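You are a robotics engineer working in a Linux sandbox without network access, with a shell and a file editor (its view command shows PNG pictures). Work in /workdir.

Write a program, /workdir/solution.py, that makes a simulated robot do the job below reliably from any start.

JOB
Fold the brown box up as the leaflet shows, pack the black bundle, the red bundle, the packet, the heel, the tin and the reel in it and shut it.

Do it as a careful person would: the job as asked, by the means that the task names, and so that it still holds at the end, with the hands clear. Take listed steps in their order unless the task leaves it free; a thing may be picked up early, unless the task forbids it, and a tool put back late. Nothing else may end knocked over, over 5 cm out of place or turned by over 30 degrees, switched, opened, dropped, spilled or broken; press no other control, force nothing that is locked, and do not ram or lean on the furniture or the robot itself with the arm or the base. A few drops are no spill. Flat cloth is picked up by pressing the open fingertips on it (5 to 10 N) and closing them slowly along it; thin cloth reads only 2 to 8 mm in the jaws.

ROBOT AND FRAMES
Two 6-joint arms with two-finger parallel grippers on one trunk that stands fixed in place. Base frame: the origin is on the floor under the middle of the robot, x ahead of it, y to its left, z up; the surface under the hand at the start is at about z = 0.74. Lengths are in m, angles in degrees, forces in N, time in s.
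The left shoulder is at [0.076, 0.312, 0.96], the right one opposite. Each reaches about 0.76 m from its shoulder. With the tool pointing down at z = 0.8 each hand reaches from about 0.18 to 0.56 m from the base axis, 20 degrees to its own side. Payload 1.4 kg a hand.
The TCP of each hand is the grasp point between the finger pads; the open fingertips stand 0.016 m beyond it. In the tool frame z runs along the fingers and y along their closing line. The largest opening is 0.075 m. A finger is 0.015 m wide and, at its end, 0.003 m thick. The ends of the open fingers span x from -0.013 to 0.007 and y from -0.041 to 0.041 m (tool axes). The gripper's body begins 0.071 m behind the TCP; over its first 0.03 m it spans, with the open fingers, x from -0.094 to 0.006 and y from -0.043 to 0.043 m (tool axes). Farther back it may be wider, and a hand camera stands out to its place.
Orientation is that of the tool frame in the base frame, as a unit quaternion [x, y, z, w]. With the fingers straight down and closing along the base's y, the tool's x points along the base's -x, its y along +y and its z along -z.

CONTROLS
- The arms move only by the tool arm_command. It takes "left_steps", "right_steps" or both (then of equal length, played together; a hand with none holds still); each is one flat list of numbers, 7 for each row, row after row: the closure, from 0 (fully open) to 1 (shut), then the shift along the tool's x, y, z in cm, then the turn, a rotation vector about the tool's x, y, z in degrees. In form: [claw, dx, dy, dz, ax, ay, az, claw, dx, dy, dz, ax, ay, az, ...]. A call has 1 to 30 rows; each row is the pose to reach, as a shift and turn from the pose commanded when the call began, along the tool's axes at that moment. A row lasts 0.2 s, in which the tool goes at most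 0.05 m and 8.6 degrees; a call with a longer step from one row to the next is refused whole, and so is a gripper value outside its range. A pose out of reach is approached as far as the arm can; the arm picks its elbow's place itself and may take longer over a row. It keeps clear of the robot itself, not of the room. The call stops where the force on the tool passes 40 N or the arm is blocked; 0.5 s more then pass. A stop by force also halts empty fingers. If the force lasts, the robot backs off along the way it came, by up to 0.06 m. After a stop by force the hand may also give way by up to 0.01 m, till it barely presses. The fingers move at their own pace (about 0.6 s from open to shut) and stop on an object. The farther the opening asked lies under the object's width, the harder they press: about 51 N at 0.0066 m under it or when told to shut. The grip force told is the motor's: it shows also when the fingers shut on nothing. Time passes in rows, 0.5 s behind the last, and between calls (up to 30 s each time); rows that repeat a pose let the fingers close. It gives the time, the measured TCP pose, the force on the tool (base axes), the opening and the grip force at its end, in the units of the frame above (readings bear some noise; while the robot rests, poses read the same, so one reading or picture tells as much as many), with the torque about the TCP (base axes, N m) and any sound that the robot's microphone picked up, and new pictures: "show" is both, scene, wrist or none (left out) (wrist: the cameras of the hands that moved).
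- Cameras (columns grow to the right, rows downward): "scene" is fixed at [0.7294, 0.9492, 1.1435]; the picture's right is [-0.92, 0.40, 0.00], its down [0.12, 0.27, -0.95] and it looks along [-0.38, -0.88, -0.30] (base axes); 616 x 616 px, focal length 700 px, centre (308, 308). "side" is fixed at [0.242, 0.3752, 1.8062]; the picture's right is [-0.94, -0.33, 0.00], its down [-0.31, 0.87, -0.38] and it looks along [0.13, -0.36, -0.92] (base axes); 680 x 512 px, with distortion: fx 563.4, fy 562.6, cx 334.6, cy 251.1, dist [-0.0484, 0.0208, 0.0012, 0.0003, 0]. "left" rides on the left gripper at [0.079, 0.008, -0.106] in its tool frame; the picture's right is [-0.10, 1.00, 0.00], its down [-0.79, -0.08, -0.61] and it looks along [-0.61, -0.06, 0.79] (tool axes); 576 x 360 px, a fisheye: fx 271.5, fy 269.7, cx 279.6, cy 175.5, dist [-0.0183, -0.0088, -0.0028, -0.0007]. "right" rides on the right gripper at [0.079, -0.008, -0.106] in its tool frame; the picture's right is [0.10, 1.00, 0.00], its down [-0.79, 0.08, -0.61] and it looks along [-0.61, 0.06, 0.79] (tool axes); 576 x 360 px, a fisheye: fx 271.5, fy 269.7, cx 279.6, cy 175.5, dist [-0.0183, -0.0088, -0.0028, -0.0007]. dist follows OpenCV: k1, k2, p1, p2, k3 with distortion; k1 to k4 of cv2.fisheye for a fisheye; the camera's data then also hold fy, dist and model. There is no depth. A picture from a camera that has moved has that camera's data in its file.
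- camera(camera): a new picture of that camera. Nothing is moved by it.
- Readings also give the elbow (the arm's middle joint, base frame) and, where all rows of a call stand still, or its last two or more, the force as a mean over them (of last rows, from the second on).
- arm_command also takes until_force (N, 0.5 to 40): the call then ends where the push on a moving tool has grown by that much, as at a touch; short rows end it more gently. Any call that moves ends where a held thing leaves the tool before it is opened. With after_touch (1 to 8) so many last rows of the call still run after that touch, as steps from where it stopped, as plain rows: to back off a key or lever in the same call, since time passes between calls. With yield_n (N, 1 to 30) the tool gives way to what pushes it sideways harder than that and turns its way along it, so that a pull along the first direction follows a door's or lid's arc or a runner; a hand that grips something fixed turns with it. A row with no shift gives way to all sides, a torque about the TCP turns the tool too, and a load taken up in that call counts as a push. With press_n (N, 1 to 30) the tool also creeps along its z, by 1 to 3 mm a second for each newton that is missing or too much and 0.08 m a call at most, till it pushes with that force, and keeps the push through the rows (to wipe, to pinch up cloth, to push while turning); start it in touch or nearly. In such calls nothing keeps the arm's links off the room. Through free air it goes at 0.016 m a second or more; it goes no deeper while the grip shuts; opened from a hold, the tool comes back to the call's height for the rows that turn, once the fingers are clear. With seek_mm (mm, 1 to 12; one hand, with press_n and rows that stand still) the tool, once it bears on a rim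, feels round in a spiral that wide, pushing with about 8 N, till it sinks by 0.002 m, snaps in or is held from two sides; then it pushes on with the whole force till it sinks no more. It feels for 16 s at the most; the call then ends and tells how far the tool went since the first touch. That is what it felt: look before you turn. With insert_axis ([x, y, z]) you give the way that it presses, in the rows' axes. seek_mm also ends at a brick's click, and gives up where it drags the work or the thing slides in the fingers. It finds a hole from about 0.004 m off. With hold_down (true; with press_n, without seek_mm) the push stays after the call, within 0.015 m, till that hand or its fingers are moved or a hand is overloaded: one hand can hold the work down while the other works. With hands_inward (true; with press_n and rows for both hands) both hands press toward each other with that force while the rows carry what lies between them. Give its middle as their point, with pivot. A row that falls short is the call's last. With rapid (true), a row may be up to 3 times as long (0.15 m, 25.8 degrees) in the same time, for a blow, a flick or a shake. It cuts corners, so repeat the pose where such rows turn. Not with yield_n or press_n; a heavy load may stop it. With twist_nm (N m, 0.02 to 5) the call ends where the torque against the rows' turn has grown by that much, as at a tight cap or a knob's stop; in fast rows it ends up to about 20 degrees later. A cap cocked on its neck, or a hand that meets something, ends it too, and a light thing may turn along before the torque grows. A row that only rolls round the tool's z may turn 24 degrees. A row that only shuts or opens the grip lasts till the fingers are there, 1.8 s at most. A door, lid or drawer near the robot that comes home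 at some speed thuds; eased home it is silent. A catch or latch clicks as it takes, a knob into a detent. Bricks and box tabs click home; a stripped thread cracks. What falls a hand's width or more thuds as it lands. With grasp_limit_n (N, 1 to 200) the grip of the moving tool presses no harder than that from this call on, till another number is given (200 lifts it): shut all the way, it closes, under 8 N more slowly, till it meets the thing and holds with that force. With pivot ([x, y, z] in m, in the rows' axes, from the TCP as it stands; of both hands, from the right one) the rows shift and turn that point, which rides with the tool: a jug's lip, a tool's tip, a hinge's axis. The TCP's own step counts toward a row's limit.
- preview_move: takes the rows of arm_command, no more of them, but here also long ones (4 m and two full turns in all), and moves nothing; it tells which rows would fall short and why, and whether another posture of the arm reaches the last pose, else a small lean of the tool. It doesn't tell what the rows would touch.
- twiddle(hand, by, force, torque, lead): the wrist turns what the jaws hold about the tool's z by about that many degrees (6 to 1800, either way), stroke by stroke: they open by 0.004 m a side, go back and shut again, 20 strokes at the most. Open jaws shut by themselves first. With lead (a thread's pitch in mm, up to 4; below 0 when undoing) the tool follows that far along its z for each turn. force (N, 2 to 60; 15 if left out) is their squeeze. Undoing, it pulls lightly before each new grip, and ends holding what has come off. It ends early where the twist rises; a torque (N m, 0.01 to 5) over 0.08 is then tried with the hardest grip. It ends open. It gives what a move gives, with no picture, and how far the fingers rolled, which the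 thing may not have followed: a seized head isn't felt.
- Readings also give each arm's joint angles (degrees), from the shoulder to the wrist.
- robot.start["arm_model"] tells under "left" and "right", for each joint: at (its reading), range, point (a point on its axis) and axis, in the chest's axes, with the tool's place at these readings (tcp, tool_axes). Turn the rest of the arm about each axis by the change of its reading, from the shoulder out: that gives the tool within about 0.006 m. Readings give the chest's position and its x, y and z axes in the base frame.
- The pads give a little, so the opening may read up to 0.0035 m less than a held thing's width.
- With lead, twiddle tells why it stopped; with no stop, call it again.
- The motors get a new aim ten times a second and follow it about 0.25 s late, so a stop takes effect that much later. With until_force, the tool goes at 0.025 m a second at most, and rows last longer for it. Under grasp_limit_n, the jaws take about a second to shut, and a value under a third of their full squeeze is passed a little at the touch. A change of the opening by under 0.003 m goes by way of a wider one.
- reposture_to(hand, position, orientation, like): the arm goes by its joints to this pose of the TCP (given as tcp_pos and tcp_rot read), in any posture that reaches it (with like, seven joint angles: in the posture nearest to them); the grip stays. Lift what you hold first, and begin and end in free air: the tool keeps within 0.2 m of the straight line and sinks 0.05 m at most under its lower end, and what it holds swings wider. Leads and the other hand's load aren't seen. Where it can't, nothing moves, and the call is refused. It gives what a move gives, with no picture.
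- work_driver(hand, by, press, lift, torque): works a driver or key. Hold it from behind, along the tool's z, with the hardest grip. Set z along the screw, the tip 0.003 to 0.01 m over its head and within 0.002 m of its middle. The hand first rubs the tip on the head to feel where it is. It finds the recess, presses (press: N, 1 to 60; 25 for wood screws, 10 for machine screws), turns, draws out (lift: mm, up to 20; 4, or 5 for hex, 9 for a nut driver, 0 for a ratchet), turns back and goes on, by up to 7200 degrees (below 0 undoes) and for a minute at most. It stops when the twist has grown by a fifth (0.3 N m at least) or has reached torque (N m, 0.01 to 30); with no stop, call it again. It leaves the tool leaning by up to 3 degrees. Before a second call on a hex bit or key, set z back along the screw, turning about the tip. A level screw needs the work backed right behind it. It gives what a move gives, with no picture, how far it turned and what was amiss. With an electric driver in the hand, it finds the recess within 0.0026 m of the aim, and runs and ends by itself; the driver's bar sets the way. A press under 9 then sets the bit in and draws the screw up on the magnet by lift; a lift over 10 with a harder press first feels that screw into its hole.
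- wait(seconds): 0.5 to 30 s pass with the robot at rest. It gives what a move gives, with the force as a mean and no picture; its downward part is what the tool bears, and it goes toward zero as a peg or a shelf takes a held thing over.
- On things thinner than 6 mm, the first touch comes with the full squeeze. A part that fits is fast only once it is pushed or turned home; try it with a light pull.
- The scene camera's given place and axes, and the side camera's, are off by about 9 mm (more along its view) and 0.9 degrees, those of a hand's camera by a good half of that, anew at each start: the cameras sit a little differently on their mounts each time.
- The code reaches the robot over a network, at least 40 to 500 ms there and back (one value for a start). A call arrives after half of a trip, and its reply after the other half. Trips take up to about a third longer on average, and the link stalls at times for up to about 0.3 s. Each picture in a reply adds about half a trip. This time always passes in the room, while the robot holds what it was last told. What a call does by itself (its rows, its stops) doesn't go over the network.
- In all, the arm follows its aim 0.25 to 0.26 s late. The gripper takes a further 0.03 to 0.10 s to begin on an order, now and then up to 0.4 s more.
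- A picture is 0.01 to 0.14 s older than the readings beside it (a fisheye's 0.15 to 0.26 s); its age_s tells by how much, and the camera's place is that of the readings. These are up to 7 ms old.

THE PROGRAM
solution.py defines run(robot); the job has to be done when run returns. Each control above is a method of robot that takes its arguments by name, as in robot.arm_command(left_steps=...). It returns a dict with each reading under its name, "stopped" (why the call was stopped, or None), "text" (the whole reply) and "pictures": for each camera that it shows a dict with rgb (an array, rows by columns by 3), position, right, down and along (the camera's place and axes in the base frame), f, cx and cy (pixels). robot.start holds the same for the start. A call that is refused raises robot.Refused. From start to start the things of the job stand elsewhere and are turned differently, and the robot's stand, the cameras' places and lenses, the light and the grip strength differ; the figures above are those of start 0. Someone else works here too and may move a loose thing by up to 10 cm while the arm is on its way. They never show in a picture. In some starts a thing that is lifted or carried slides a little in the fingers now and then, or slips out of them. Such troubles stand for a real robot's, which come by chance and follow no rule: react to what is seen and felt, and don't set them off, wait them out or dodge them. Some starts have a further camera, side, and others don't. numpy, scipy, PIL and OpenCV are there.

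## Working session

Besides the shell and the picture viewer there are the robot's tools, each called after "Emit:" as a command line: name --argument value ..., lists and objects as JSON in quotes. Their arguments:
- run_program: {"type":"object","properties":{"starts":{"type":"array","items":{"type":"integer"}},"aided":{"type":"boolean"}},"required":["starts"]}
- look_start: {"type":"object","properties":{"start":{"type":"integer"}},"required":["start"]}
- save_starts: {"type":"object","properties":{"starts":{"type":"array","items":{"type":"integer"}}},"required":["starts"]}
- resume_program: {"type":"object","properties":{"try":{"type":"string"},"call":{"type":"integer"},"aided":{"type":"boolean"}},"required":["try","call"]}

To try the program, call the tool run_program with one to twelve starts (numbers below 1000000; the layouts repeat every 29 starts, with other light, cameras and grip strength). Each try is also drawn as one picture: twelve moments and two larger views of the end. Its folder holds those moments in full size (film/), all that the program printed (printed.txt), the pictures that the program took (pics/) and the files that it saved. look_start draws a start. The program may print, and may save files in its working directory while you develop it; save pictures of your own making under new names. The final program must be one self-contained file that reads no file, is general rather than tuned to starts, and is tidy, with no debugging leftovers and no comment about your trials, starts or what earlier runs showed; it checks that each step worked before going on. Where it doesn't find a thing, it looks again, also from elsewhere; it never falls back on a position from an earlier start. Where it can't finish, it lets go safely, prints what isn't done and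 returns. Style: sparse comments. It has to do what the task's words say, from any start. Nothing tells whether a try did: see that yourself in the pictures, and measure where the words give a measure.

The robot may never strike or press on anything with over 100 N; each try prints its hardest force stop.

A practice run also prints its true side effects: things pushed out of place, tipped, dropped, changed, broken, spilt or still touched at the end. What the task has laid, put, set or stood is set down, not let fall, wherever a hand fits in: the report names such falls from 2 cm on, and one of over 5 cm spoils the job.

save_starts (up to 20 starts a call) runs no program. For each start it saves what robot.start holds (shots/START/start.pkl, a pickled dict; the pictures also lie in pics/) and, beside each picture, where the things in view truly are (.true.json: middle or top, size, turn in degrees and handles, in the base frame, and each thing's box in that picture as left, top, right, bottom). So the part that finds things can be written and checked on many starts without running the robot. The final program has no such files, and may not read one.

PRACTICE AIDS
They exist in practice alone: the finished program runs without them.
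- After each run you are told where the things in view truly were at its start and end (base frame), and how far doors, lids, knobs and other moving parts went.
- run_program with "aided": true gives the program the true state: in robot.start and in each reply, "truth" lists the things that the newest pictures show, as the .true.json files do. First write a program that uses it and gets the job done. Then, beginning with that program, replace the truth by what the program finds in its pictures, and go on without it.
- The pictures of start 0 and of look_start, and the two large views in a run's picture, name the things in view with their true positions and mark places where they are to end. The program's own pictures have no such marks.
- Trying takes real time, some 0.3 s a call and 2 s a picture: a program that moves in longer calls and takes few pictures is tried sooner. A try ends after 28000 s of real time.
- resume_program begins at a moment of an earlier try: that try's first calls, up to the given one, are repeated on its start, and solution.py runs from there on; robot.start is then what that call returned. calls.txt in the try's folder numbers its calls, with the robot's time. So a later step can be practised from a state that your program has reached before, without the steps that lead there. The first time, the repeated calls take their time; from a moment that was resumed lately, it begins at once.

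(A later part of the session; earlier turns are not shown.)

```bash
cd /workdir && cat src/g_moves.py src/h_fold.py
```

```text
# ---- looking and moving

# Fingertip places over the table with their leans, for the survey and for measuring the arms' errors.
WATCH = (335, 240, 250, 6, 24, 110)
SURVEY = [(300, 230, 255, 8, 0, 180), (470, 290, 225, 10, 0, 90), (310, 270, 250, 8, 0, 90), WATCH]
SEARCH = [(330, 130, 240, 10, 0, 150), (470, 200, 215, 25, 0, 180), (280, 340, 240, 0, 0, 130)]
TOUR = [(300, 200, 100, 0, 0, 150), (330, 80, 85, 0, 0, 180), (350, 25, 85, 15, 25, 180), (460, 40, 90, 15, 22, 180),
        (360, 130, 95, 10, 45, 180), (430, 130, 90, 22, 0, 180), (455, 110, 90, -4, 5, 160), (490, 220, 90, 0, 0, 110),
        (450, 50, 150, -8, 32, 110), (400, -30, 100, 28, 15, 90), (390, 75, 85, 0, 0, 90), (290, 10, 100, 0, 25, 90),
        (290, 70, 90, 8, -12, 80), (270, 140, 110, 0, 40, 95), WATCH]
CAMERA_SIGMA = np.repeat([2.5, 0.6], 3)


class Worker:
    def __init__(self, robot):
        self.rig = Rig(robot)
        self.hands = self.rig.hands
        self.box, self.white = None, {}
        self.angles, self.doubt = dict.fromkeys(HINGES, 0.0), dict.fromkeys(HINGES, 0.4)
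        self.offset = dict.fromkeys(HANDS, np.eye(4))

    def picture(self, hand):
        picture = self.rig.picture(hand)
        if self.white:
            picture.develop(self.white[hand], self.hands[hand].mount)
        return picture

    def survey(self, poses=SURVEY, hands=HANDS):
        pictures = []
        for place in poses:
            self.rig.move(**{h: [Step(self.over_table(h, *place), 75, pace=40, swing=True), Step()] for h in hands})
            pictures += map(self.picture, hands)
        return pictures

    def calibrate(self):
        """Measures the cameras' mounts and colours and the arms' errors, with the flat blank as the gauge."""
        def sight(pictures, box):
            return Sighting(pictures, box, self.angles, [0.01] * 6, self.doubt, np.repeat([15, 3], 3)).refine()

        pictures = self.survey()
        for name, hand in self.hands.items():
            own = [p for p in pictures if p.hand == name]
            self.white[name], hand.mount = find_white(own), fit_mount(own, hand.mount)
            for picture in own:
                self.rig.locate(picture).develop(self.white[name], hand.mount)
        for _ in range(3):
            box = search_box(pictures, on_table(400, 0), self.angles, 200, 60)
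            tours = [self.survey(TOUR, [hand]) for hand in HANDS]
            sightings = [sight([p], box) for p in pictures + tours[0] + tours[1]]
            good = [s for s in sightings if s.matched > 20 and s.share > 0.85]
            if min(sum(s.pictures[0].hand == hand for s in good) for hand in HANDS) >= 8:
                self.box, misses = calibrate(self.hands, good, box)
                if np.mean(misses > 4) < 0.08 and self.look().share > 0.8:
                    return [self.rig.locate(p) for p in pictures]
            for hand in self.hands.values():
                hand.arm.set_error(0 * hand.arm.error)
            pictures = self.survey()
        raise Failed("the flat blank was not found")

    def expect(self, doubt, angles):
        self.angles.update(angles)
        self.doubt.update(dict.fromkeys(angles, doubt))

    def look(self, *hands, near=False, tipped=False, scan=()):
        """Updates the box's pose and folds; `near` also keeps what the pictures show of each arm's error."""
        pictures = [self.picture(hand) for hand in hands or HANDS]

        def sight(box, sigma):
            seen = Sighting(pictures, box, self.angles, sigma, self.doubt, CAMERA_SIGMA).refine()
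            for hinge in scan:
                seen.scan(hinge, np.arange(-4, 126, 3.0))
            return seen

        seen = sight(self.box, [8, 8, 5, 3, 3, 4]) if tipped else sight(flat(self.box), [6, 6, 0.3, 0.2, 0.2, 2])
        if seen.share < 0.7 and not tipped:
            wide = sight(search_box(pictures, flat(self.box), self.angles, 120, 30), [10, 10, 0.3, 0.2, 0.2, 4])
            if wide.share > seen.share + 0.15 and wide.matched > seen.matched:
                seen = wide
        self.box, self.angles = seen.box, seen.angles
        self.doubt = {n: min(self.doubt[n], 2 + 1.5 * seen.doubt[n]) for n in HINGES}
        self.offset = dict.fromkeys(HANDS, np.eye(4))
        if near:
            self.offset.update({p.hand: p.T @ inv(camera) for p, camera in zip(pictures, seen.cameras)})
        return seen

    def frame(self, hand):
        return self.offset[hand] @ self.box

    def at(self, hand, tip, z=-Z, x=-X, point=TIP, frame=None):
        m = MIRROR[hand]
        return (self.frame(hand) if frame is None else frame) @ tool(m * tip, m * z, m * x, m * point)

    def over_table(self, hand, x, y, z, *angles):
        return self.at(hand, [x, y, z], *lean(*angles), frame=on_table(0, 0))

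    def way(self, hand, v):
        return self.frame(hand)[:3, :3] @ (MIRROR[hand] * v)

    def where(self, hand, point=TIP):
        return MIRROR[hand] * apply(inv(self.frame(hand)) @ self.hands[hand].T, MIRROR[hand] * point)

    def go(self, hand, *steps, squeeze=None):
        self.rig.move(squeeze, **{hand: steps})

    def attempt(self, hand, *steps, squeeze=None):
        try:
            self.go(hand, *steps, squeeze=squeeze)
        except Stopped:
            return False
        return True

    def eased(self, hand, T):
        """T with the fingers tipped away from the arm's foot as far as its reach demands."""
        arm, tip = self.hands[hand].arm, apply(T, TIP)
        for deg in range(0, 61, 4):
            M = about(tip, np.cross(tip - arm.points[0], Z), deg) @ T
            q, room = arm.solve(M)
            if room > -np.inf and q[2] > 32 and q[3] < arm.high[3] - 4:
                return M
        return T

    def travel(self, hand, T, gap=None, height=110.0, pace=15.0):
        """Up, across and down to T."""
        A = self.hands[hand].goal
        top = max(TABLE + height, min(A[2, 3], T[2, 3]))
        up, over = (self.eased(hand, pose(Z * max(0, top - M[2, 3])) @ M) for M in (A, T))
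        if self.hands[hand].astray:
            self.go(hand, Step(up, pace=20))
            self.rig.resync(hand)
        self.go(hand, Step(up, pace=20), Step(over, gap, pace=40, swing=True), Step(T, pace=pace))

    def park(self, *hands):
        for hand in hands or HANDS:
            H, T = self.hands[hand], self.over_table(hand, *WATCH)
            if apart(H.goal, T)[0] > 15:
                up = self.eased(hand, pose(Z * max(0, TABLE + 170 - H.goal[2, 3])) @ H.goal)
                self.go(hand, Step(up, pace=20), Step(T, pace=40, swing=True), Step(gap=75, rows=2))
                self.rig.resync(hand)

    def hold(self, hand, x, y, force, inward):
        """Pins the bottom to the table."""
        leaning = lean(np.interp(x, [0, 100], [10, 15]), inward)
        self.travel(hand, self.at(hand, [x, y, 25], *leaning), 0)
        self.go(hand, Step(self.at(hand, [x, y, -3], *leaning), pace=6))
        self.go(hand, Step(pose(-2 * Z) @ self.hands[hand].T, push=-force * Z, rows=3))

    def let_up(self, hand, by=25):
        self.go(hand, Step(rows=2), Step(self.eased(hand, pose(by * Z) @ self.hands[hand].goal), pace=10))

    def let_go(self, hand, gap=30, by=55):
        H = self.hands[hand]
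        if H.push.any():
            self.attempt(hand, Step(H.T, rows=3))
        self.attempt(hand, Step(None, gap, rows=3))
        self.go(hand, Step(H.goal @ pose(-by * Z), pace=14))

    def against(self, hand, panel, angles, spot, z, x, away=0.0):
        """The pose in which the shut fingers touch a panel's outer face, their tip over this spot of the blank."""
        F, m = frames({**self.angles, **angles})[panel], MIRROR[hand]
        T = tool(apply(F, m * [*spot, 0]), m * z, m * x)
        P = apply(inv(F) @ T, FINGERS)
        depth = P[depth_in(PANELS[panel][3], P) > 0, 2].max()
        T = pose(-(depth + away) * F[:3, 2]) @ T
        T = T @ pose(Z * max(0, 3.5 - apply(T, FINGERS)[:, 2].min()) / T[2, 2])
        return self.frame(hand) @ T, self.frame(hand)[:3, :3] @ F[:3, 2]

    def grip_on(self, hand, panel, angles, spot, into, flat_side):
        """The pose for gripping a panel at a spot of the blank, the fingers pointing along `into` on it."""
        F, m = frames({**self.angles, **angles})[panel], MIRROR[hand]
        return self.frame(hand) @ F @ tool(m * [*spot, MID], m * [*into, 0], m * [*flat_side, 0])

    def push_over(self, hand, panel, spot, leaning, end, force, back, dwell=0, also=lambda a: {}):
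        """Pushes a panel round its crease, leaning on it as hard as it takes, and follows it as it springs back."""
        H, first, steps = self.hands[hand], self.angles[panel], []

        def at(a, away=0.0):
            return self.against(hand, panel, {panel: a, **also(a)}, spot, *leaning(a), away)

        for a in np.linspace(first, end, int((end - first) / 8) + 2):
            T, normal = at(a)
            steps.append(Step(T, push=normal * force * min(1, (a - first) / 20), pace=6))
        self.go(hand, *steps)
        most = 2.5 * force
        for _ in range(6):
            self.go(hand, Step(T, push=normal * force, pace=5, rows=2))
            short = (apply(T, TIP) - H.tip) @ normal
            if short < 1.5 or force >= most:
                break
            force = min(most, force + 0.8 * short / H.give(normal))
        if dwell:
            self.rig.wait(dwell)
        self.go(hand, *[Step(at(a, 3)[0], pace=6) for a in np.linspace(end, end - back, 7)[1:]])


# ---- folding

SIDE_LEANS = leans((90, 10, 45, 180), (135, 10, 25, 180))
EAR_LEANS = {"front": leans((0, -13, 44, 95), (25, -5, 40, 92), (45, 6, 34, 90), (90, 12, 10, 80), (150, 8, -12, 80)),
             "back": leans((0, 0, 28, 180), (90, -6, 5, 180), (150, -3, -10, 160))}
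SIDE_FOLD = {"left": 147, "right": 138}
EAR_FOLDS = {"front": ((-122, 128), 146), "back": ((122, 128), 158)}
EARS = {"front": 76, "back": 85}                        # flatter ears jam their wall
ROLL_LEAN = lean(0, 25, 90)
EDGE_GRIPS = {"wing": ((244, 128), (-0.6, -1), (-1, 0)), "flap": ((301, 36), (-1, -0.6), (0, 1))}


class Folder(Worker):
    """Card springs back by some 40 %, so every crease is folded well past the angle at which it is to rest."""
    home = grip = None

    def pinch_ear(self, hand):
        """Tries to grip the flat back ear across its width, one finger in the slit beside it."""
        H, gap = self.hands[hand], 58

        def spot(z):
            return self.at(hand, [96, 103, z], *lean(25, 0.5), TIP - Y * gap / 2)

        self.travel(hand, spot(16), gap, height=20 if apart(H.goal, spot(16))[0] < 60 else 110)
        self.look(hand, near=True)
        self.go(hand, Step(spot(8), gap, pace=4))
        self.look(hand, near=True)
        self.attempt(hand, Step(spot(0), pace=3), Step(spot(0), push=-8 * Z, rows=2))
        for opening, rows in ((53, 1), (49, 1), (45.7, 1), (42.5, 3), (39, 1)):
            self.attempt(hand, Step(None, opening, push=-8 * Z, rows=rows))
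        if H.gap > 41.3:
            self.attempt(hand, Step(None, 30, push=-6 * Z, rows=2), Step(pose(Z) @ H.T, rows=2))
        return H.gap > 41

    def side_up(self, hand):
        H, name, other = self.hands[hand], hand + " side", OTHER[hand]
        self.hold(other, 0, 65, 18, 25)
        self.look(near=True)
        for _ in range(8):
            if self.angles[name] > 10:
                break
            if self.pinch_ear(hand):
                crease = apply(self.frame(hand), MIRROR[hand] * [0, 106.5, MID])
                path = [about(crease, SIDE[hand] * self.box[:3, 0], a) @ H.T for a in (8, 16, 24, 32, 40, 48, 30)]
                self.attempt(hand, *[Step(T, pace=4) for T in path])
                self.let_go(hand, 52, 30)
                self.expect(12, {name: 15})
                self.look(near=True)
            else:
                self.let_up(hand, 14)
        else:
            raise Failed("the side wall stayed flat")

        def under(out):
            return pose(self.way(hand, out * Y)) @ self.against(hand, name, {}, (10, 147), *SIDE_LEANS(0), 2)[0]

        self.travel(hand, pose(4 * Z) @ under(22), 0, height=70)
        self.look(near=True)
        self.rig.move(**{hand: [Step(under(18), pace=4), Step(under(0), pace=5)],
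                         other: [Step(push=self.way(hand, [0, 3.5, -21]), rows=2)]})
        self.push_over(hand, name, (10, 142), SIDE_LEANS, SIDE_FOLD[hand], 7, 60, 20)
        self.expect(10, {name: 84})
        self.expect(10, {f"{hand} {which} ear": -5 for which in EARS})
        self.let_up(hand, 50)
        self.park(hand)
        self.let_up(other)

    def ear_in(self, hand, which):
        name, wall, leaning = f"{hand} {which} ear", hand + " side", EAR_LEANS[which]
        spot, end = EAR_FOLDS[which]
        dwell = 15 if which == "back" or self.angles[name] > 30 else 0
        T = self.against(hand, name, {}, spot, *leaning(self.angles[name]), 16)[0]
        self.travel(hand, pose(self.way(hand, rot(X, self.angles[wall]) @ Y * 40)) @ T, 0, height=80)
        self.look(near=True)
        side = self.angles[wall]
        self.go(hand, Step(self.against(hand, name, {}, spot, *leaning(self.angles[name]), 16)[0], pace=10))
        self.push_over(hand, name, spot, leaning, end, 1.3, 55, dwell,
                       lambda a: {wall: min(side + np.interp(a, [0, 10, 40, 90, 150], [0, 18, 18, 4, -3]),
                                           np.interp(a, [35, 70], [87, 77]))})
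        self.expect(14, {name: 0.56 * end})
        self.expect(7, {wall: side - 4})
        self.let_up(hand, 45)

    def ears_out(self, hand):
        """The ears of one side that are still in the way of their wall."""
        return [w for w, least in EARS.items() if self.angles[f"{hand} {w} ear"] < least and self.angles[w] < 20]

    def ears_in(self, hand):
        self.hold(OTHER[hand], 112, 42, 19, 22)
        for which in self.ears_out(hand):
            self.ear_in(hand, which)
        self.park(hand)
        self.let_up(OTHER[hand], 60)

    def take_wall(self, hand):
        """Grips a side wall deep down and stands it upright."""
        H, name = self.hands[hand], hand + " side"

        def at(least=0.0):
            return self.grip_on(hand, name, {name: max(least, self.angles[name])}, (26, 121), (0.14, -1), (-1, 0))

        self.travel(hand, at() @ pose(-50 * Z), 30, height=125)
        self.look(near=True)
        self.go(hand, Step(at(), pace=8), Step(at(), 0, rows=4))
        self.check_grip(hand, 1, 5)
        self.go(hand, Step(at(86), pace=6))
        self.grip = inv(self.box) @ H.goal
        self.expect(4, {name: 86})

    def check_grip(self, hand, least, most):
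        if not least < self.hands[hand].gap < most:
            raise Failed(f"the {hand} hand missed its grip")

    def raise_front(self, hand):
        """Lifts the nose of the box for the hand to grip the front strip, and lowers it while the strip is held up."""
        other, y = OTHER[hand], 10

        def held(lift, back, front, bend, force):
            self.box = self.home @ about(318.7 * X, Y, lift) @ about(79 * X, Y, back)
            T = self.grip_on(hand, "inner", dict(front=front, top=bend / 2, inner=bend / 2), (-157, y), (1, -0.47), (0, 1))
            push = rot(Y, lift + back + front) @ Z * force
            return Step(T, push=push, pace=12), Step(self.box @ self.grip, push=-push - Z * force, pace=12)

        def under(back, front, force, away=0.0):
            self.box = self.home @ about(79 * X, Y, back)
            T, normal = self.against(hand, "inner", dict(front=front, top=0, inner=0), (-160, y),
                                     rot(Y, -back) @ lean(6, 25)[0], Y, away)
            return Step(T, push=normal * force, pace=8), Step(self.box @ self.grip, push=-Z * 2.5 * force, pace=8)

        def both(at, keys):
            self.rig.move(**dict(zip((hand, other), zip(*(at(*key) for key in keys)))))

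        self.offset[hand] = np.eye(4)
        if self.angles["front"] < 35:
            self.go(other, held(0, 5, 0, 0, 0)[1], held(14, 10, 0, 0, 0)[1])
            straight, T = (held(14, 10, self.angles["front"], bend, 0)[0].T for bend in (0, 20))
            self.travel(hand, pose(-40 * straight[:3, 2]) @ T, 66, height=215, pace=14)
            self.go(hand, Step(T, pace=12), Step(T, 0, rows=5))
            self.check_grip(hand, 1, 5)
            both(held, between([(14, 10, 0, 20, 0), (10, 11, 22, 18, 3), (0, 13, 66, 12, 3), (0, 12, 92, 10, 3)], 4))
            both(held, [(0, 14, 60, 4, 0)])
            self.let_go(hand, 30, 40)
            self.go(hand, Step(under(14, 46, 0, 9)[0].T @ pose(-45 * Z), 0, pace=15))
        else:
            self.go(other, under(14, 0, 0)[1])
            self.travel(hand, under(14, self.angles["front"], 0, 9)[0].T @ pose(-45 * Z), 0, height=160)
        self.go(hand, Step(under(14, max(46, self.angles["front"]), 0, 9)[0].T, pace=10))
        both(under, np.linspace((14, max(52, self.angles["front"]), 1), (0, 78, 3), 4))
        self.expect(6, dict(front=74, top=3, inner=3))

    def pin_wall(self, hand):
        """Stands the gripped wall upright and presses it on the table."""
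        turn = about(apply(self.box, MIRROR[hand] * [0, 106.5, MID]), SIDE[hand] * self.box[:3, 0], 4)
        self.go(hand, Step(turn @ self.hands[hand].goal, pace=5), Step(None, push=-22 * Z, rows=3))

    def roll_front(self, hand, y=15):
        """Rolls the inner wall over the ears with the far finger; the near one backs the front wall at the end."""
        H = self.hands[hand]

        def spot(total):
            top = min(86, total * 0.8)
            F = frames(dict(front=90, top=top, inner=total - top))["inner"]
            P = apply(F, [-134.8 - np.interp(total, [0, 40, 90, 130, 180], [39, 40, 41, 38, 34]), y, 0])
            return P - X * np.interp(total, [0, 15, 90, 130], [5, 3, 1.5, 0]), F[:3, 2]

        def step(total, force, slack, rows):
            P, normal = spot(total)
            gap = max(0, (45 if total < 90 else P[0] + 80.5) + slack)
            push = self.way(hand, normal * force * [1 if total < 90 else 0.3, 1, 1])
            return Step(self.at(hand, P, *ROLL_LEAN, TIP + Y * gap / 2), gap, push, pace=6, rows=rows)

        for a in np.linspace(self.angles["front"], 90, 3)[1:]:
            T, normal = self.against(hand, "inner", dict(front=a), (-166, y), *ROLL_LEAN)
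            self.go(hand, Step(T, push=normal * 3, pace=6))
        total = self.angles["top"] + self.angles["inner"]
        self.go(hand, step(total, 3, 10, 6))
        self.expect(3, dict(front=90))
        self.expect(40, dict(top=50, inner=10))
        path, force, stuck = np.array([spot(t)[0] for t in range(181)]), 5.0, 0
        for _ in range(45):
            aim = min(total + 20, 140)
            self.go(hand, step(aim, force, np.interp(aim, [110, 140], [10, 3]), 2))
            total = np.linalg.norm((path - self.where(hand, TIP + Y * H.gap / 2))[:, ::2], axis=1).argmin()
            force, stuck = np.clip(force + (aim - total - 4) * 0.15, 3, 16), stuck + (force == 16)
            if total > 130:
                break
            if stuck > 2:                               # let an ear that was swung inward spring back
                self.go(hand, step(total, 1, 10, 2), step(70, 1, 10, 4), step(70, 1, 10, 4))
                total, force, stuck = 75, 6.0, 0
        else:
            raise Failed("the inner wall does not pass the ears")
        self.expect(3, {f"{h} side": 89 for h in HANDS} | {f"{h} front ear": 90 for h in HANDS})

    def latch_front(self, hand, y=15):
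        """Squeezes the double wall low down, where its tabs don't jam, and wipes it downward till they click home."""
        H = self.hands[hand]

        def at(gap, z, down=0.0):
            return Step(self.at(hand, [max(gap, 8) / 2 - 80, y, z], *ROLL_LEAN), gap, -down * Z, pace=6, rows=3)

        for _ in range(5):
            for down in (4, 8, 12):
                self.attempt(hand, at(29, 12, down))
                if self.where(hand)[2] < 16:
                    break
            self.attempt(hand, at(21, 13), at(12, 14), at(0, 14, -2))
            self.check_grip(hand, 5, 25)
            light = H.gap - 0.8
            for down in (8, 14, 20, 26):
                if self.rig.clicks < 2 and light < 11 and self.where(hand)[2] > 8:
                    self.attempt(hand, Step(None, light, push=-down * Z, rows=3))
            if self.rig.clicks >= 2:
                return self.expect(4, dict(top=80, inner=100))
        raise Failed("the tabs did not click")

    def front_up(self):
        self.take_wall("right")
        self.raise_front("left")
        self.pin_wall("right")
        self.look(near=True, scan=["front"])
        if self.angles["front"] < 55:
            raise Failed("the front wall did not rise")
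        self.roll_front("left")
        self.latch_front("left")
        self.attempt("left", Step(None, 24, rows=2))
        self.go("left", Step(self.at("left", [-76, 15, 80], *ROLL_LEAN), pace=12))
        self.let_go("right")

    def take_front(self, hand, low=26):
        """Grips the front wall, leaning out of the other hand's way."""
        def at(z):
            return self.at(hand, [-75.7, 80, z], *lean(0, 44, 90))

        self.travel(hand, at(71), 40, height=90)
        self.look(near=True)
        self.go(hand, Step(at(71), pace=10), Step(at(low), pace=10), Step(at(low), 0, rows=4))
        self.check_grip(hand, 6, 13)
        self.look(near=True)
        self.grip = inv(self.frame(hand)) @ self.hands[hand].T

    def placed(self, hand, x=0.0, y=0.0, yaw=0.0):
        return on_table(self.home[0, 3] + x, 0.3 * self.home[1, 3] + SIDE[hand] * y, SIDE[hand] * yaw)

    def loading(self, hand):
        """Where the box stands while this hand packs it: with its lid swung to the other side."""
        return self.placed("left", *{"left": (-5, -15, -25), "right": (45, 0, 28)}[hand])

    def shift_box(self, hand, target):
        """Slides the box by the hand that grips it."""
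        T = target @ self.grip
        self.go(hand, Step(self.hands[hand].T, rows=2), Step(T, pace=7), Step(T, push=-4 * Z, rows=2))
        self.box = target

    def edge_pose(self, hand, panel, back, lid, fold):
        return self.grip_on(hand, panel, {"back": back, "lid": lid, panel: fold}, *EDGE_GRIPS[panel.split()[-1]])

    def take_edge(self, hand, panel, height, tipped=False):
        """Grips a wing or the flap, with the jaws turned a little the way it is to fold."""
        def at(away):
            now = self.angles["back"], self.angles["lid"]
            straight, T = (self.edge_pose(hand, panel, *now, self.angles[panel] + a) for a in (0, 28))
            return pose(-away * straight[:3, 2]) @ T

        self.travel(hand, at(40), 70, height=height)
        self.look(near=True, tipped=tipped)
        self.go(hand, Step(at(40), pace=10), Step(at(0), pace=10), Step(at(0), 0, rows=5))
        self.check_grip(hand, 1, 5)
        self.expect(40, {panel: self.angles[panel] + 28})

    def carry(self, hand, panel, *keys):
        """Leads a gripped panel through rows of: box x, y and yaw, back wall, lid, fold. The other hand leads the box."""
        B = inv(self.placed(hand)) @ self.box
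        now = B[0, 3], SIDE[hand] * B[1, 3], SIDE[hand] * heading(B[:3, 0]), *map(self.angles.get, ("back", "lid", panel))
        steps, holds = [], []
        for a, b in zip((now, *keys), keys):
            for key in between([a, b], int(np.abs(np.subtract(b, a)).max() / 8) + 1):
                self.box = self.placed(hand, *key[:3])
                steps.append(Step(self.edge_pose(hand, panel, *key[3:]), pace=16))
                holds.append(Step(self.box @ self.grip, push=-4 * Z, pace=16))
        self.rig.move(**{hand: steps, OTHER[hand]: holds})
        self.angles.update(zip(("back", "lid", panel), keys[-1][3:]))

    def back_up(self, hand):
        """The other hand tips the box for this one to take its wing, and lowers it while the lid is drawn upright."""
        other, first, wing = OTHER[hand], flat(self.box), hand + " wing"

        def at(yaw, tip, start=self.placed(hand)):
            turn = about(apply(start, -79 * X), Z, SIDE[hand] * yaw)
            return pose([yaw / 3, 0, min(tip / 2, 6)]) @ turn @ start @ about(-79 * X, Y, -tip)

        self.go(other, *[Step(at(34 * (t - 0.3) / 0.7, 30 * t, blend(first, self.placed(hand), t)) @ self.grip, pace=14)
                         for t in (0.3, 0.65, 1)])
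        self.box = at(34, 30)
        self.expect(2.5, {n: self.angles[n] for n in ("back", "lid", "flap")})
        self.take_edge(hand, wing, 150, tipped=True)
        off, steps, holds = self.box @ inv(at(34, 30)), [], []
        for t, back, lid, force in zip((0.2, 0.4, 0.6, 0.8, 1, 1, 1, 1), (14, 28, 42, 56, 70, 85, 98, 108),
                                       (-2, -4, -6, -8, -10, -13, -16, -18), (1.3, 2, 2.4, 2.7, 3, 4, 5, 5.5)):
            B = at(34 - 14 * back / 108, 30 * (1 - t))
            self.box = blend(off @ B, B, t)
            push = self.box[:3, :3] @ rot(Y, -back) @ Z * force
            steps.append(Step(self.edge_pose(hand, wing, back, lid, 28), push=push, pace=16))
            holds.append(Step(B @ self.grip, push=-push / 2 - 14 * t * t * Z, pace=16))
        self.rig.move(**{hand: steps, other: holds})
        self.rig.move(**{hand: [Step(self.edge_pose(hand, wing, 60, 0, 28), pace=16)],
                         other: [Step(B @ self.grip, push=-5 * Z)]})
        self.expect(25, dict(back=60, lid=0))

    def wing_in(self, hand):
        other, wing, first = OTHER[hand], hand + " wing", self.angles["back"] < 20
        self.take_front(other)
        if first:
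            self.back_up(hand)
        else:
            self.shift_box(other, self.placed(hand, -5, 0, 12))
            self.take_edge(hand, wing, 170)
        self.carry(hand, wing, (5, 0, 0, 45, 62 if first else 45, max(50, self.angles[wing])), (30, 10, -18, 45, 45, 120),
                   (45, 20, -30, 45, 54, 167))
        self.rig.wait(30)
        self.carry(hand, wing, (25, 10, -18, 42, 36, 120), (5, 0, -5, 40, 32, 92))
        self.let_go(hand, 40)
        self.expect(8, {"back": 35, "lid": 18, wing: 87})
        self.park(hand)
        self.shift_box(other, self.placed(hand))
        self.let_go(other, 40)

    def flap_in(self):
        self.take_front("right")
        self.shift_box("right", self.placed("left", -40, 0, 36))
        self.take_edge("left", "flap", 200)
        self.carry("left", "flap", (-10, 0, 15, 20, 8, 144))
        self.rig.wait(30)
        self.carry("left", "flap", (-5, 0, 15, 34, 16, 78))
        self.let_go("left", 40)
        self.expect(8, dict(back=27, lid=18, flap=70))
        self.park("left")
        self.shift_box("right", self.placed("left", 10))
        self.let_go("right", 40)
```

```bash
cd /workdir && cat src/i_pack.py src/j_job.py
```

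```text
# ---- moving the things and the blank

GRASP = np.array([-1.0, 0.0, 14.5])
SLOTS = {"packet": (-24, 70, 180), "black bundle": (2, 24, 180), "reel": (36, 72, 90),
         "red bundle": (2, -20, 180), "tin": (30, -69, -90), "heel": (-29, -68, -90)}
# Rectangles of the box frame that the blank and the low grippers need: x from and to, half width.
BLANK = [(-183, 320, 108), (-136, 272, 157)]
FOLDED = [(-96, 250, 124)]
NEEDED = [(-140, 150, 160), (-140, -100, 180), (-15, 55, 242), (70, 150, 180)]
NEEDED_BY_TALL = [(-165, -105, 318), (-165, -25, 250), (-15, 105, 275)]


def beyond(rectangles, P):
    """How far points lie outside all of these rectangles; below zero inside."""
    x0, x1, half = np.array(rectangles, float).T
    d = np.stack([np.maximum(x0 - P[..., :1], P[..., :1] - x1), np.abs(P[..., 1:2]) - half])
    return (np.linalg.norm(np.maximum(d, 0), axis=0) + np.minimum(d.max(0), 0)).min(-1)


class Packer(Folder):
    def __init__(self, robot):
        super().__init__(robot)
        self.places, self.loose = {}, list(SLOTS)
        self.middle = self.edge = None

    def on_the_table(self, p):
        return self.edge - 40 < p[0] < self.edge + 620 and abs(p[1] - self.middle) < TABLE_HALF + 5

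    def locate(self, names, pictures):
        for name in names:
            self.places[name] = find_thing(THINGS[name], pictures, self.on_the_table)

    def find(self, names, pictures=()):
        """Finds things, looking from more and more places."""
        self.locate(names, pictures)
        for poses in (SURVEY[1:], SEARCH + SURVEY):
            lost = [name for name in names if self.places[name] is None]
            if lost:
                self.park()
                self.locate(lost, self.survey(poses))

    def glance(self, hand, name):
        """Looks for a thing near its last place, if need be also from a little to the side; whether it was seen."""
        last = self.places[name][:3, 3]
        for aside in (False, True):
            if aside:
                self.go(hand, Step(self.eased(hand, pose([10, 45 * SIDE[hand], 15]) @ self.hands[hand].goal), pace=20))
            self.places[name] = find_thing(THINGS[name], [self.picture(hand)],
                                           lambda p: np.linalg.norm(p - last) < 130 and self.on_the_table(p), 0.35)
            if self.places[name] is not None:
                return True
        return False

    def hand_for(self, name):
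        y = 0 if self.places[name] is None else self.places[name][1, 3] - self.box[1, 3]
        return "left" if (y if abs(y) > 110 else SLOTS[name][1]) > 0 else "right"

    def radius(self, hand, P):
        return np.linalg.norm((P - self.hands[hand].arm.points[0])[..., :2], axis=-1)

    def room(self, name, P):
        """How far points keep from the other things and from the box. The flat blank may be overlapped a little."""
        others = [-depth_in(THINGS[n].outline, apply(inv(T), P)) for n, T in self.places.items() if n != name and T is not None]
        return np.min(others + [beyond(BLANK if self.angles["back"] < 15 else FOLDED, apply(inv(self.box), P)) + 16], 0)

    def grasp(self, hand, name, T):
        """For a thing at T: the room that the jaws have, below zero if it can't be gripped, and the tool's heading."""
        thing, p = THINGS[name], T[:3, 3]
        toward = heading(self.hands[hand].arm.points[0] - p)
        headings = [toward + wrap(heading(T[:3, 0]) - toward, 180)] if thing.period else \
            180 - SIDE[hand] * np.array([20, 45, 70, 0, 90, -25])
        options = [(min(10, self.room(name, apply(pose(p, rot(Z, a)), thing.jaws)).min()), a) for a in headings
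                   if p[0] > np.interp(abs(wrap(a - 180)), [0, 30, 60, 90, 105], [292, 286, 254, 246, 266])
                   and 190 < self.radius(hand, p) < 478]
        return max(options, key=lambda option: option[0], default=(-20, None))

    def in_reach(self, hand, name):
        return self.places[name] is not None and self.grasp(hand, name, self.places[name])[0] > 0

    def drag_goal(self, hand, name):
        """The shift that brings a thing past its neighbours to where it can be gripped."""
        T = self.places[name]
        goals = np.array([(x, self.middle + y, TABLE) for x in range(270, 540, 12) for y in range(-294, 295, 12)])
        goals = goals[(self.radius(hand, goals) < 456) & (self.room(name, goals) > 20) & (goals[:, 0] > self.edge + 40)]

        def merit(goal):
            shift = goal - T[:3, 3]
            room = self.room(name, apply(T, THINGS[name].body) + np.linspace(0.2, 1, 17)[:, None, None] * shift)
            grip = min(self.grasp(hand, name, pose(shift + x * X) @ T)[0] for x in (-15, 0))
            return (min(room.min(), 20) + 0.3 * min(room[-1].min(), 35) + 2 * grip - 0.06 * np.linalg.norm(shift)
                    + min(TABLE_HALF - 45 - abs(goal[1] - self.middle), 0))

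        return max(goals[np.argsort(np.linalg.norm(goals - T[:3, 3], axis=1))[:250]], key=merit) - T[:3, 3]

    def fingertip(self, hand, tip):
        """The pose for pressing on a point. It leans only about the closing line, which keeps the pads lowest."""
        out, far = unit((tip - self.hands[hand].arm.points[0]) * [1, 1, 0]), self.radius(hand, tip)
        tilt = np.interp(far, [460, 555, 600, 640, 690], [0, 20, 30, 40, 50]) - 15 * ramp(tip[0], 330, 270)
        beyond_middle = min(7 * ramp(far, 560, 660), 699 - far - (tip[2] - TABLE - 20) / 3)
        return tool(tip + out * beyond_middle, rot(np.cross(out, Z), tilt) @ -Z, -out)

    def drag(self, hand, name):
        """Draws a thing into reach: a flat one under the shut fingers, one that would topple between the jaws."""
        H, thing = self.hands[hand], THINGS[name]
        gripped = thing.height > 25

        def at(lift, shift=0.0):
            return self.fingertip(hand, self.places[name][:3, 3] + Z * (thing.height + lift) + shift)

        self.travel(hand, at(35), 66 * gripped, height=130)
        for _ in range(2):
            before = self.places[name]
            if not self.glance(hand, name) or self.in_reach(hand, name):
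                return
            self.go(hand, Step(at(20), pace=12))
            if apart(before, self.places[name])[0] < 15:
                break
        shift, done = self.drag_goal(hand, name), 1
        if gripped:
            T = at(10 - thing.height)
            self.go(hand, Step(T, pace=8), Step(None, 0, rows=6), squeeze=20)
            self.check_grip(hand, 18, 65)
            self.go(hand, Step(pose(shift) @ T, pace=10))
            self.attempt(hand, Step(H.T, rows=2), Step(None, 60, rows=4), squeeze=200)
        else:
            self.go(hand, Step(at(0), pace=5), Step(at(-1), push=-4 * Z, rows=2))
            for done in np.linspace(0, 1, int(np.linalg.norm(shift) / 45) + 2):
                self.go(hand, Step(at(-1, done * shift), push=1.5 * min(1, 9 * done) * unit(shift) - 4 * Z, pace=10))
                if H.tip[2] < TABLE + thing.height - 10:
                    break
        self.places[name] = pose(shift) @ self.places[name] if done == 1 else None
        self.let_up(hand, 55)

    def pick(self, hand, name):
        """Grips a thing from above and lifts it. Gives how high the fingertips are when the thing stands, or None."""
        H, thing = self.hands[hand], THINGS[name]
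        room, toward = self.grasp(hand, name, self.places[name])

        def at(z):
            return tool(self.places[name][:3, 3] + z * Z, -Z, rot(Z, toward) @ X, GRASP)

        self.travel(hand, at(55), min(75, thing.width + 28), height=130)
        for _ in range(4):
            before = at(55)
            if not self.glance(hand, name) or not self.in_reach(hand, name):
                return None
            room, toward = self.grasp(hand, name, self.places[name])
            opening = min(75, thing.width + 12 + 1.6 * room)
            self.go(hand, Step(at(55), opening, pace=20))
            shift, turn = apart(before, at(55))
            if shift < 8 and turn < 12:
                break
        self.go(hand, Step(at(2), pace=10), Step(at(0), push=-2 * Z, rows=2))
        felt = H.tip[2] - TABLE
        if felt < 12:
            self.go(hand, Step(at(felt + 4), rows=2), Step(None, 0, rows=6), squeeze=35)
            height = H.tip[2] - TABLE - felt
            if H.gap > 18 and self.attempt(hand, Step(at(30), pace=8)) and H.gap > 18:
                return height
            self.attempt(hand, Step(None, opening, rows=3), squeeze=200)
        self.let_up(hand, 50)
        return None

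    def set_down(self, hand, target, height, over):
        """Carries the held thing `over` mm above the table to target(hand), and feels for a place where it stands."""
        H, goal = self.hands[hand], target(hand)

        def at(z, aside=(0, 0)):
            return tool(goal[:3, 3] + [*aside, height + z], -Z, goal[:3, 0], GRASP)

        self.travel(hand, at(over - 15), height=over + height + GRASP[2], pace=10)
        goal = target(hand)
        self.go(hand, Step(at(over - 15), pace=8))
        for aside in ((0, 0), (0, 7), (0, -7), (7, 0), (-7, 0), (0, 0)):
            self.check_grip(hand, 18, 65)
            self.go(hand, Step(at(max(28, H.tip[2] - TABLE - 30), aside), pace=8), Step(at(28, aside), pace=8),
                    Step(at(1, aside), pace=5), Step(at(0, aside), push=-1.5 * Z, rows=2))
            if H.tip[2] < goal[2, 3] + height + 11:
                break
        self.attempt(hand, Step(H.T), Step(None, H.gap + 9, rows=3), squeeze=200)
        self.let_up(hand, over - 10)
        return goal

    def bring(self, name, target, over=48):
        """Sets a thing down at target(hand): its foot there, the tool's x along that x."""
        for _ in range(8):
            if self.places[name] is None:
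                self.find([name])
            if self.places[name] is None:
                break
            hand = self.hand_for(name)
            self.park(OTHER[hand])
            try:
                if not self.in_reach(hand, name):
                    self.drag(hand, name)
                elif (height := self.pick(hand, name)) is not None:
                    self.places[name] = self.set_down(hand, target, height, over)
                    return hand
            except Failed:
                self.recover()
                self.places[name] = None
        raise Failed(f"the {name} could not be moved")

    def recover(self):
        """Takes the load off both hands, sets down what they carry, opens them and draws them back."""
        for hand, H in self.hands.items():
            self.attempt(hand, Step(H.T, rows=2))
        for hand, H in self.hands.items():
            for _ in range(30 * (H.claw > 0.9 and H.gap > 15)):
                if not self.attempt(hand, Step(pose(-6 * Z) @ H.goal, pace=3)) or H.T[2, 3] > H.goal[2, 3] + 6:
                    break
            if H.tip[2] < TABLE + 200 or H.claw > 0.9 and H.gap > 1:
                self.attempt(hand, Step(None, min(75, H.gap + 16) * (H.gap > 1), rows=3), squeeze=200)
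                self.attempt(hand, Step(self.eased(hand, H.goal @ pose(-50 * Z)), pace=12))
        self.park()

    def at_home(self, within=(15, 5)):
        return np.less(apart(self.box, self.home), within).all()

    def spot_for(self, hand, name):
        """A place for a thing that is in the way, or None if none is better than its own."""
        thing = THINGS[name]
        rim = thing.body * [1, 1, 0]

        def cost(P, margin):
            needed = beyond(NEEDED + NEEDED_BY_TALL * (thing.height > 25), apply(inv(self.home), P)).min(-1)
            swept = np.min([beyond(BLANK, apply(inv(blend(self.box, self.home, t)), P)).min(-1)
                            for t in np.linspace(0, 1, 6)], 0)
            near_edge = np.interp(P[..., 0].mean(-1) - self.edge, [100, 200], [1, 1 if self.at_home() else 0.08])
            return np.maximum(margin - needed, 0) + near_edge * np.maximum(margin - swept, 0)

        now = cost(apply(self.places[name], rim), 0)
        if now < 5:
            return None
        spots = np.array([on_table(x, y, yaw) for x in np.arange(max(self.edge + 25, 260), 560, 10)
                          for y in self.middle + SIDE[hand] * np.arange(90, TABLE_HALF - 17, 7)
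                          for yaw in (180 - 70 * SIDE[hand], 180)[:1 + (x > 298)]])
        P = np.array([apply(T, rim) for T in spots])
        jaws = np.array([apply(T, thing.jaws) for T in spots])
        room = np.minimum(self.room(name, P).min(1), self.room(name, jaws).min(1) + 5)
        reach = self.radius(hand, spots[:, :3, 3])
        free = (room > 22) & (reach > 205) & (reach < 465)
        total = cost(P, 5) + 0.1 * np.maximum(45 - room, 0) + 0.005 * np.abs(spots[:, :2, 3] - self.places[name][:2, 3]).sum(1)
        total += 0.1 * np.maximum(np.abs(spots[:, 1, 3] - self.middle) - TABLE_HALF + 50, 0) + 1e3 * ~free
        return spots[total.argmin()] if total.min() < now else None

    def slide_blank(self):
        """Slides the flat blank home under the fingertips. The hand with the longer way presses harder."""
        def at(hand, box, z=0):
            return self.fingertip(hand, apply(box, MIRROR[hand] * [104, 131, z]))

        for hand in HANDS:
            self.travel(hand, at(hand, self.box, 40), 0)
        for _ in range(6):
            self.look()
            if self.at_home((7, 2)):
                break
            first = flat(self.box)
            ways = {h: apart(at(h, first), at(h, self.home))[0] for h in HANDS}
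            longest = max(ways.values())
            path = [blend(first, self.home, t) for t in np.linspace(0, min(1, 90 / longest), int(min(longest, 90) / 12) + 2)[1:]]
            pushes = {h: -max(3, 11 * ways[h] / longest) * Z for h in HANDS}
            self.rig.move(**{h: [Step(at(h, first, 25), pace=12), Step(at(h, first, 1), pace=6),
                                 Step(at(h, first), push=pushes[h], rows=2)] for h in HANDS})
            for _ in range(4):
                self.rig.move(**{h: [Step(at(h, B), push=pushes[h]) for B in path] for h in HANDS})
                short = {h: (apply(at(h, path[-1]), TIP) - H.tip) * [1, 1, 0] for h, H in self.hands.items()}
                if max(map(np.linalg.norm, short.values())) < 3:
                    break
                for h, v in short.items():
                    pushes[h][:2] = np.clip(pushes[h] + 0.9 * v / self.hands[h].give(unit(v)), -7, 7)[:2]
                path = path[-1:] * 2
            self.box = path[-1]
            self.rig.move(**{h: [Step(push=-3 * Z, rows=2), Step(at(h, self.box, 40), pace=10)] for h in HANDS})

    def clear_away(self, name):
        spot = None if self.places[name] is None else self.spot_for(self.hand_for(name), name)
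        if spot is not None:
            self.bring(name, lambda hand: spot)

    def prepare(self):
        """Brings the blank square in front of the robot, and the things out of its way."""
        pictures = self.calibrate()
        self.edge = apply(self.box, [(-181, 100, 0), (-181, -100, 0), (-135, 145, 0), (-135, -145, 0)])[:, 0].min()
        self.middle = table_middle(pictures, apply(self.box, 70 * X)[1])
        self.home = on_table(np.clip(self.edge + 95, 355, 362), np.clip(self.middle, -30, 30))
        for _ in range(6):
            self.find(THINGS, pictures)
            for name in sorted(THINGS, key=lambda n: 0 if self.places[n] is None else self.places[n][0, 3]):
                self.clear_away(name)
            self.park()
            self.look()
            if self.at_home():
                return
            try:
                self.slide_blank()
            except Failed:
                self.recover()
            pictures = self.survey(SURVEY[1:])
            self.look()
        raise Failed("the blank could not be put in place")

    def pack(self, name):
        """Sets a thing in its place in the box. It counts as packed unless it is then seen somewhere else."""
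        def slot(hand):
            self.look(near=True)
            return self.frame(hand) @ pose([*SLOTS[name][:2], 3], rot(Z, SLOTS[name][2]))

        hand = self.bring(name, slot, 80)
        self.look(near=True)
        if not self.glance(hand, name) or self.in_box(self.places[name], hand):
            self.loose.remove(name)
            self.places[name] = None

    def in_box(self, T, hand):
        return (np.abs(apply(inv(self.frame(hand)), T[:3, 3])[:2]) < [68, 98]).all()


# ---- shutting the lid, and the job as a whole

LID_LEANS = leans((48, -18, 52, 180), (90, -10, 45, 180), (115, -6, 44, 170), (150, -8, 32, 110), (180, -5, 25, 100))


class Job(Packer):
    def __init__(self, robot):
        super().__init__(robot)
        self.load = dict.fromkeys(HANDS, 0.0)
        self.left_to_do = ["fold the box", "pack the things", "shut the lid"]

    def follow(self, **legs):
        """One short move of each hand named. A hand that falls short along its way leans harder the next time."""
        for hand, (_, _, bounds, _) in legs.items():
            self.load[hand] = np.clip(self.load[hand], *bounds)
        try:
            self.rig.move(**{h: [Step(T, 0, way * self.load[h] + drag, pace=8, rows=2)]
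                             for h, (T, way, _, drag) in legs.items()})
        except Stopped:
            self.load = {h: load / 2 for h, load in self.load.items()}
            return
        for hand, (T, way, bounds, _) in legs.items():
            H = self.hands[hand]
            self.load[hand] = np.clip(self.load[hand] + 0.7 * ((apply(T, TIP) - H.tip) @ way) / H.give(way), *bounds)

    def on_lid(self, back, lid, bounds=(0, 6), drag=1.0, away=0.0):
        """The left fingers push near the lid's crease, so that the back wall rises before the lid comes down."""
        spot = [np.interp(back + lid, [40, 100, 130], values) for values in ([215, 193, 173], [80, 55, 45])]
        T, normal = self.against("left", "lid", dict(back=back, lid=lid), spot, *LID_LEANS(back + lid), away)
        return T, normal, bounds, np.cross(normal, self.box[:3, 1]) * drag

    def in_front(self, x, z, most=7.0, y=-38, forward=29):
        return self.at("right", [x, y, z], *lean(forward, 15, 90)), self.box[:3, 0], (0, most), 0 * Z

    def on_flap(self, swing, flap, out=31.0, away=0.0):
        """The right fingertips `out` mm from the flap's crease. They push toward the lid's crease, so the lid stays up."""
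        back = np.clip(self.angles["back"], 82, 90)
        T = self.against("right", "flap", dict(back=back, lid=swing - back, flap=flap), (277 + out, -38),
                         *lean(29, 15, 90), away)[0]
        return T, unit(apply(self.frame("right"), [80, 38, 55]) - apply(T, TIP)), (0, 0 if away else 7), 0 * Z

    def swing(self):
        """How far the lid has turned from lying open; 180 when it is shut."""
        return self.angles["back"] + self.angles["lid"]

    def lower_lid(self):
        """Pushes the lid over till the wings are inside, with the right fingers before the box as a stop."""
        back, lid = self.angles["back"], self.angles["lid"]
        self.travel("right", self.in_front(-92, 35)[0], 0)
        T = self.on_lid(back, lid, away=12)[0]
        self.travel("left", T @ pose(-75 * Z), 0, height=150)
        self.go("left", Step(T, pace=12))
        self.load.update(left=0.5, right=0.0)
        keys = [(60, max(lid, 20) + 5, 0), (90, max(lid + 10, 33), 0), (93, 50, 0.5), (94, 57, 1)]
        keys = [(back, lid, 0)] + [key for key in keys[:-1] if key[0] + key[1] > back + lid + 8] + keys[-1:]
        for back, lid, drag in between(keys, 4):
            self.follow(left=self.on_lid(back, lid, drag=drag), right=self.in_front(-84, 35))
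        for x, z in ((-104, 45), (-108, 104)):
            self.follow(left=self.on_lid(90, 59), right=self.in_front(x, z, 0))
        self.expect(3, dict(back=88))
        self.expect(8, dict(lid=63))

    def bend_flap(self):
        """Bends the flap till it will clear the front wall; how far from its crease the fingertips are, or None."""
        self.look(near=True, scan=["flap"])
        if not 140 < self.swing() < 165:
            raise Failed("the lid is not where the flap can be tucked")
        swing = min(self.swing(), 151)
        for _ in range(2):
            self.follow(left=self.on_lid(90, swing - 91), right=self.on_flap(self.swing(), self.angles["flap"], away=8))
            self.look(near=True)
        swing, first, load = self.swing(), self.angles["flap"], self.load["left"]
        for t in np.linspace(0, 1, 5):
            self.follow(left=self.on_lid(90, swing - 90, (load + 1.5 * t, 8)),
                        right=self.on_flap(swing - 3 * t, first + (108 - first) * t))
        self.expect(3, dict(back=87, lid=swing - 88))
        for more in (2, 2.7, 3.4, None):
            self.expect(12, dict(flap=95))
            self.look(near=True, scan=["flap"])
            crease = apply(frames(self.angles)["lid"], [277, 38, 0])
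            out = np.linalg.norm((self.where("right") - crease)[::2])
            if not 18 < out < 41 or self.swing() > 162:
                break
            if self.angles["flap"] > 96:
                return out
            for _ in range(2 * bool(more)):
                self.follow(left=self.on_lid(90, swing - 90, (load + more, 8)), right=self.on_flap(swing - 3, 110, out))
        for x in (-80, -108):
            self.follow(left=self.on_lid(90, 59, (0, load)), right=self.in_front(x, 104, 0))
        self.expect(15, dict(flap=75))

    def tuck_flap(self):
        """Lowers the lid and goes down with its flap behind the front wall."""
        self.stand(self.loading("right"), (15, 6))
        self.lower_lid()
        out = self.bend_flap() or self.bend_flap() or self.bend_flap()
        if not out:
            raise Failed("the flap could not be bent")
        bounds, last = (self.load["left"], 10), 180 - np.degrees(np.arcsin((out + 1) / 148.7))
        for swing in np.linspace(self.swing(), last, 8)[1:]:
            self.follow(left=self.on_lid(90, swing - 89, bounds), right=self.on_flap(swing, 108, out))
        self.follow(left=self.on_lid(90, last - 87, bounds), right=self.on_flap(last + 1, 108, out))
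        for lid, x, z in ((82, -80, 56), (86, -100, 88), (89, -100, 88)):
            self.follow(left=self.on_lid(90, lid, bounds, 1.5), right=self.in_front(x, z, 0))
        self.let_go("left", 0, 50)
        self.expect(8, dict(back=87, lid=86))
        self.expect(1, dict(flap=90))

    def press_lid(self):
        self.travel("right", self.in_front(-50, 85, y=58, forward=8)[0], 0)
        self.load["right"] = 0
        for z in (68, 55, 48, 44, 42, 42):
            self.follow(right=(self.in_front(-50, z, y=58, forward=8)[0], -Z, (0, 12), 0 * Z))
        self.rig.wait(20)
        self.let_up("right", 60)
        self.rig.wait(20)
        self.expect(5, dict(back=87, lid=91))

    def ensure(self, what, done, act, *hinges):
        """Repeats an action till the pictures show that it has worked."""
        for _ in range(4):
            if done():
                return
            try:
                act()
            except Failed:
                self.recover()
                self.expect(25, {n: self.angles[n] for n in hinges})
            self.park()
            self.look(scan=hinges)
        if not done():
            raise Failed(what)

    def stand(self, target, within=(12, 5)):
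        """Slides the box to a place, by the best hold that it offers."""
        def slide():
            raised = [hand for hand in HANDS if self.angles[hand + " side"] > 55]
            if not raised:
                return self.slide_blank()
            hand = max(raised, key=lambda h: min(apply(B, MIRROR[h] * [-76, 200, 0])[0] for B in (self.box, target)))
            self.park(OTHER[hand])
            if self.latched() and apply(self.box, MIRROR[hand] * [-76, 130, 0])[0] > 240:
                self.take_front(hand, 31)
            else:
                self.take_wall(hand)
            self.shift_box(hand, target)
            self.let_go(hand, 40)

        self.ensure("the box could not be moved", lambda: np.less(apart(self.box, target), within).all(), slide)

    def latched(self):
        return self.rig.clicks >= 2 and self.angles["top"] + self.angles["inner"] > 160

    def fold_side(self, hand):
        def act():
            self.stand(self.home, (22, 7))
            self.side_up(hand)

        self.ensure(f"the {hand} side is not up", lambda: self.angles[hand + " side"] > 68, act, hand + " side")

    def fold_ears(self):
        for hand in HANDS[::-1]:
            def act():
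                self.stand(self.home, (22, 7))
                self.ears_in(hand)

            self.ensure(f"the {hand} ears are not in", lambda: not self.ears_out(hand), act,
                        *(f"{hand} {which} ear" for which in self.ears_out(hand)))

    def fold(self):
        def front():
            self.fold_ears()
            self.front_up()

        def wing(hand):
            self.fold_ears()
            self.wing_in(hand)

        for hand in HANDS:
            self.fold_side(hand)
        self.fold_ears()
        self.ensure("the front wall is not locked", self.latched, front, "front", "top", "inner")
        self.expect(1, dict(front=90, top=82, inner=98))
        for hand in HANDS[::-1]:
            self.ensure(f"the {hand} wing is not in", lambda: self.angles[hand + " wing"] > 80, lambda: wing(hand),
                        "back", "lid", hand + " wing")
        self.ensure("the flap is not in", lambda: self.angles["flap"] > 58, self.flap_in, "back", "lid", "flap")

    def fill(self):
        """Packs one side's things, the near ones first, then the other side's, and looks whether any is left."""
        for _ in range(3):
            for hand in HANDS:
                own = [name for name in self.loose if SLOTS[name][1] * SIDE[hand] > 0]
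                while own:
                    self.stand(self.loading(hand), (25, 10))
                    own.sort(key=lambda name: not self.in_reach(self.hand_for(name), name))
                    self.pack(own.pop(0))
                self.park()
            self.locate(SLOTS, self.survey(SURVEY[1:]))
            self.look()
            self.loose = [n for n, T in self.places.items() if T is not None and not self.in_box(T, "left")]
            self.places = {n: T if n in self.loose else None for n, T in self.places.items()}
            if not self.loose:
                return
        raise Failed(f"these are not in the box: {', '.join(self.loose)}")

    def close(self):
        def shut():
            if self.swing() < 165:
                self.look(scan=["flap"])
                self.tuck_flap()
                self.park()
                self.look(scan=["back", "lid"])
            if self.swing() >= 165:
                self.press_lid()
            else:
                self.expect(25, dict(flap=60))

        self.ensure("the lid does not stay shut", lambda: self.swing() > 174, shut, "back", "lid")


def run(robot):
    job = Job(robot)
    try:
        job.prepare()
        for stage in (job.fold, job.fill, job.close):
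            stage()
            job.left_to_do.pop(0)
        print("The box is folded, packed and shut.")
    except Failed as problem:
        print(f"Stopped, because {problem}. Not done: {', '.join(job.left_to_do)}.")
        job.recover()
```

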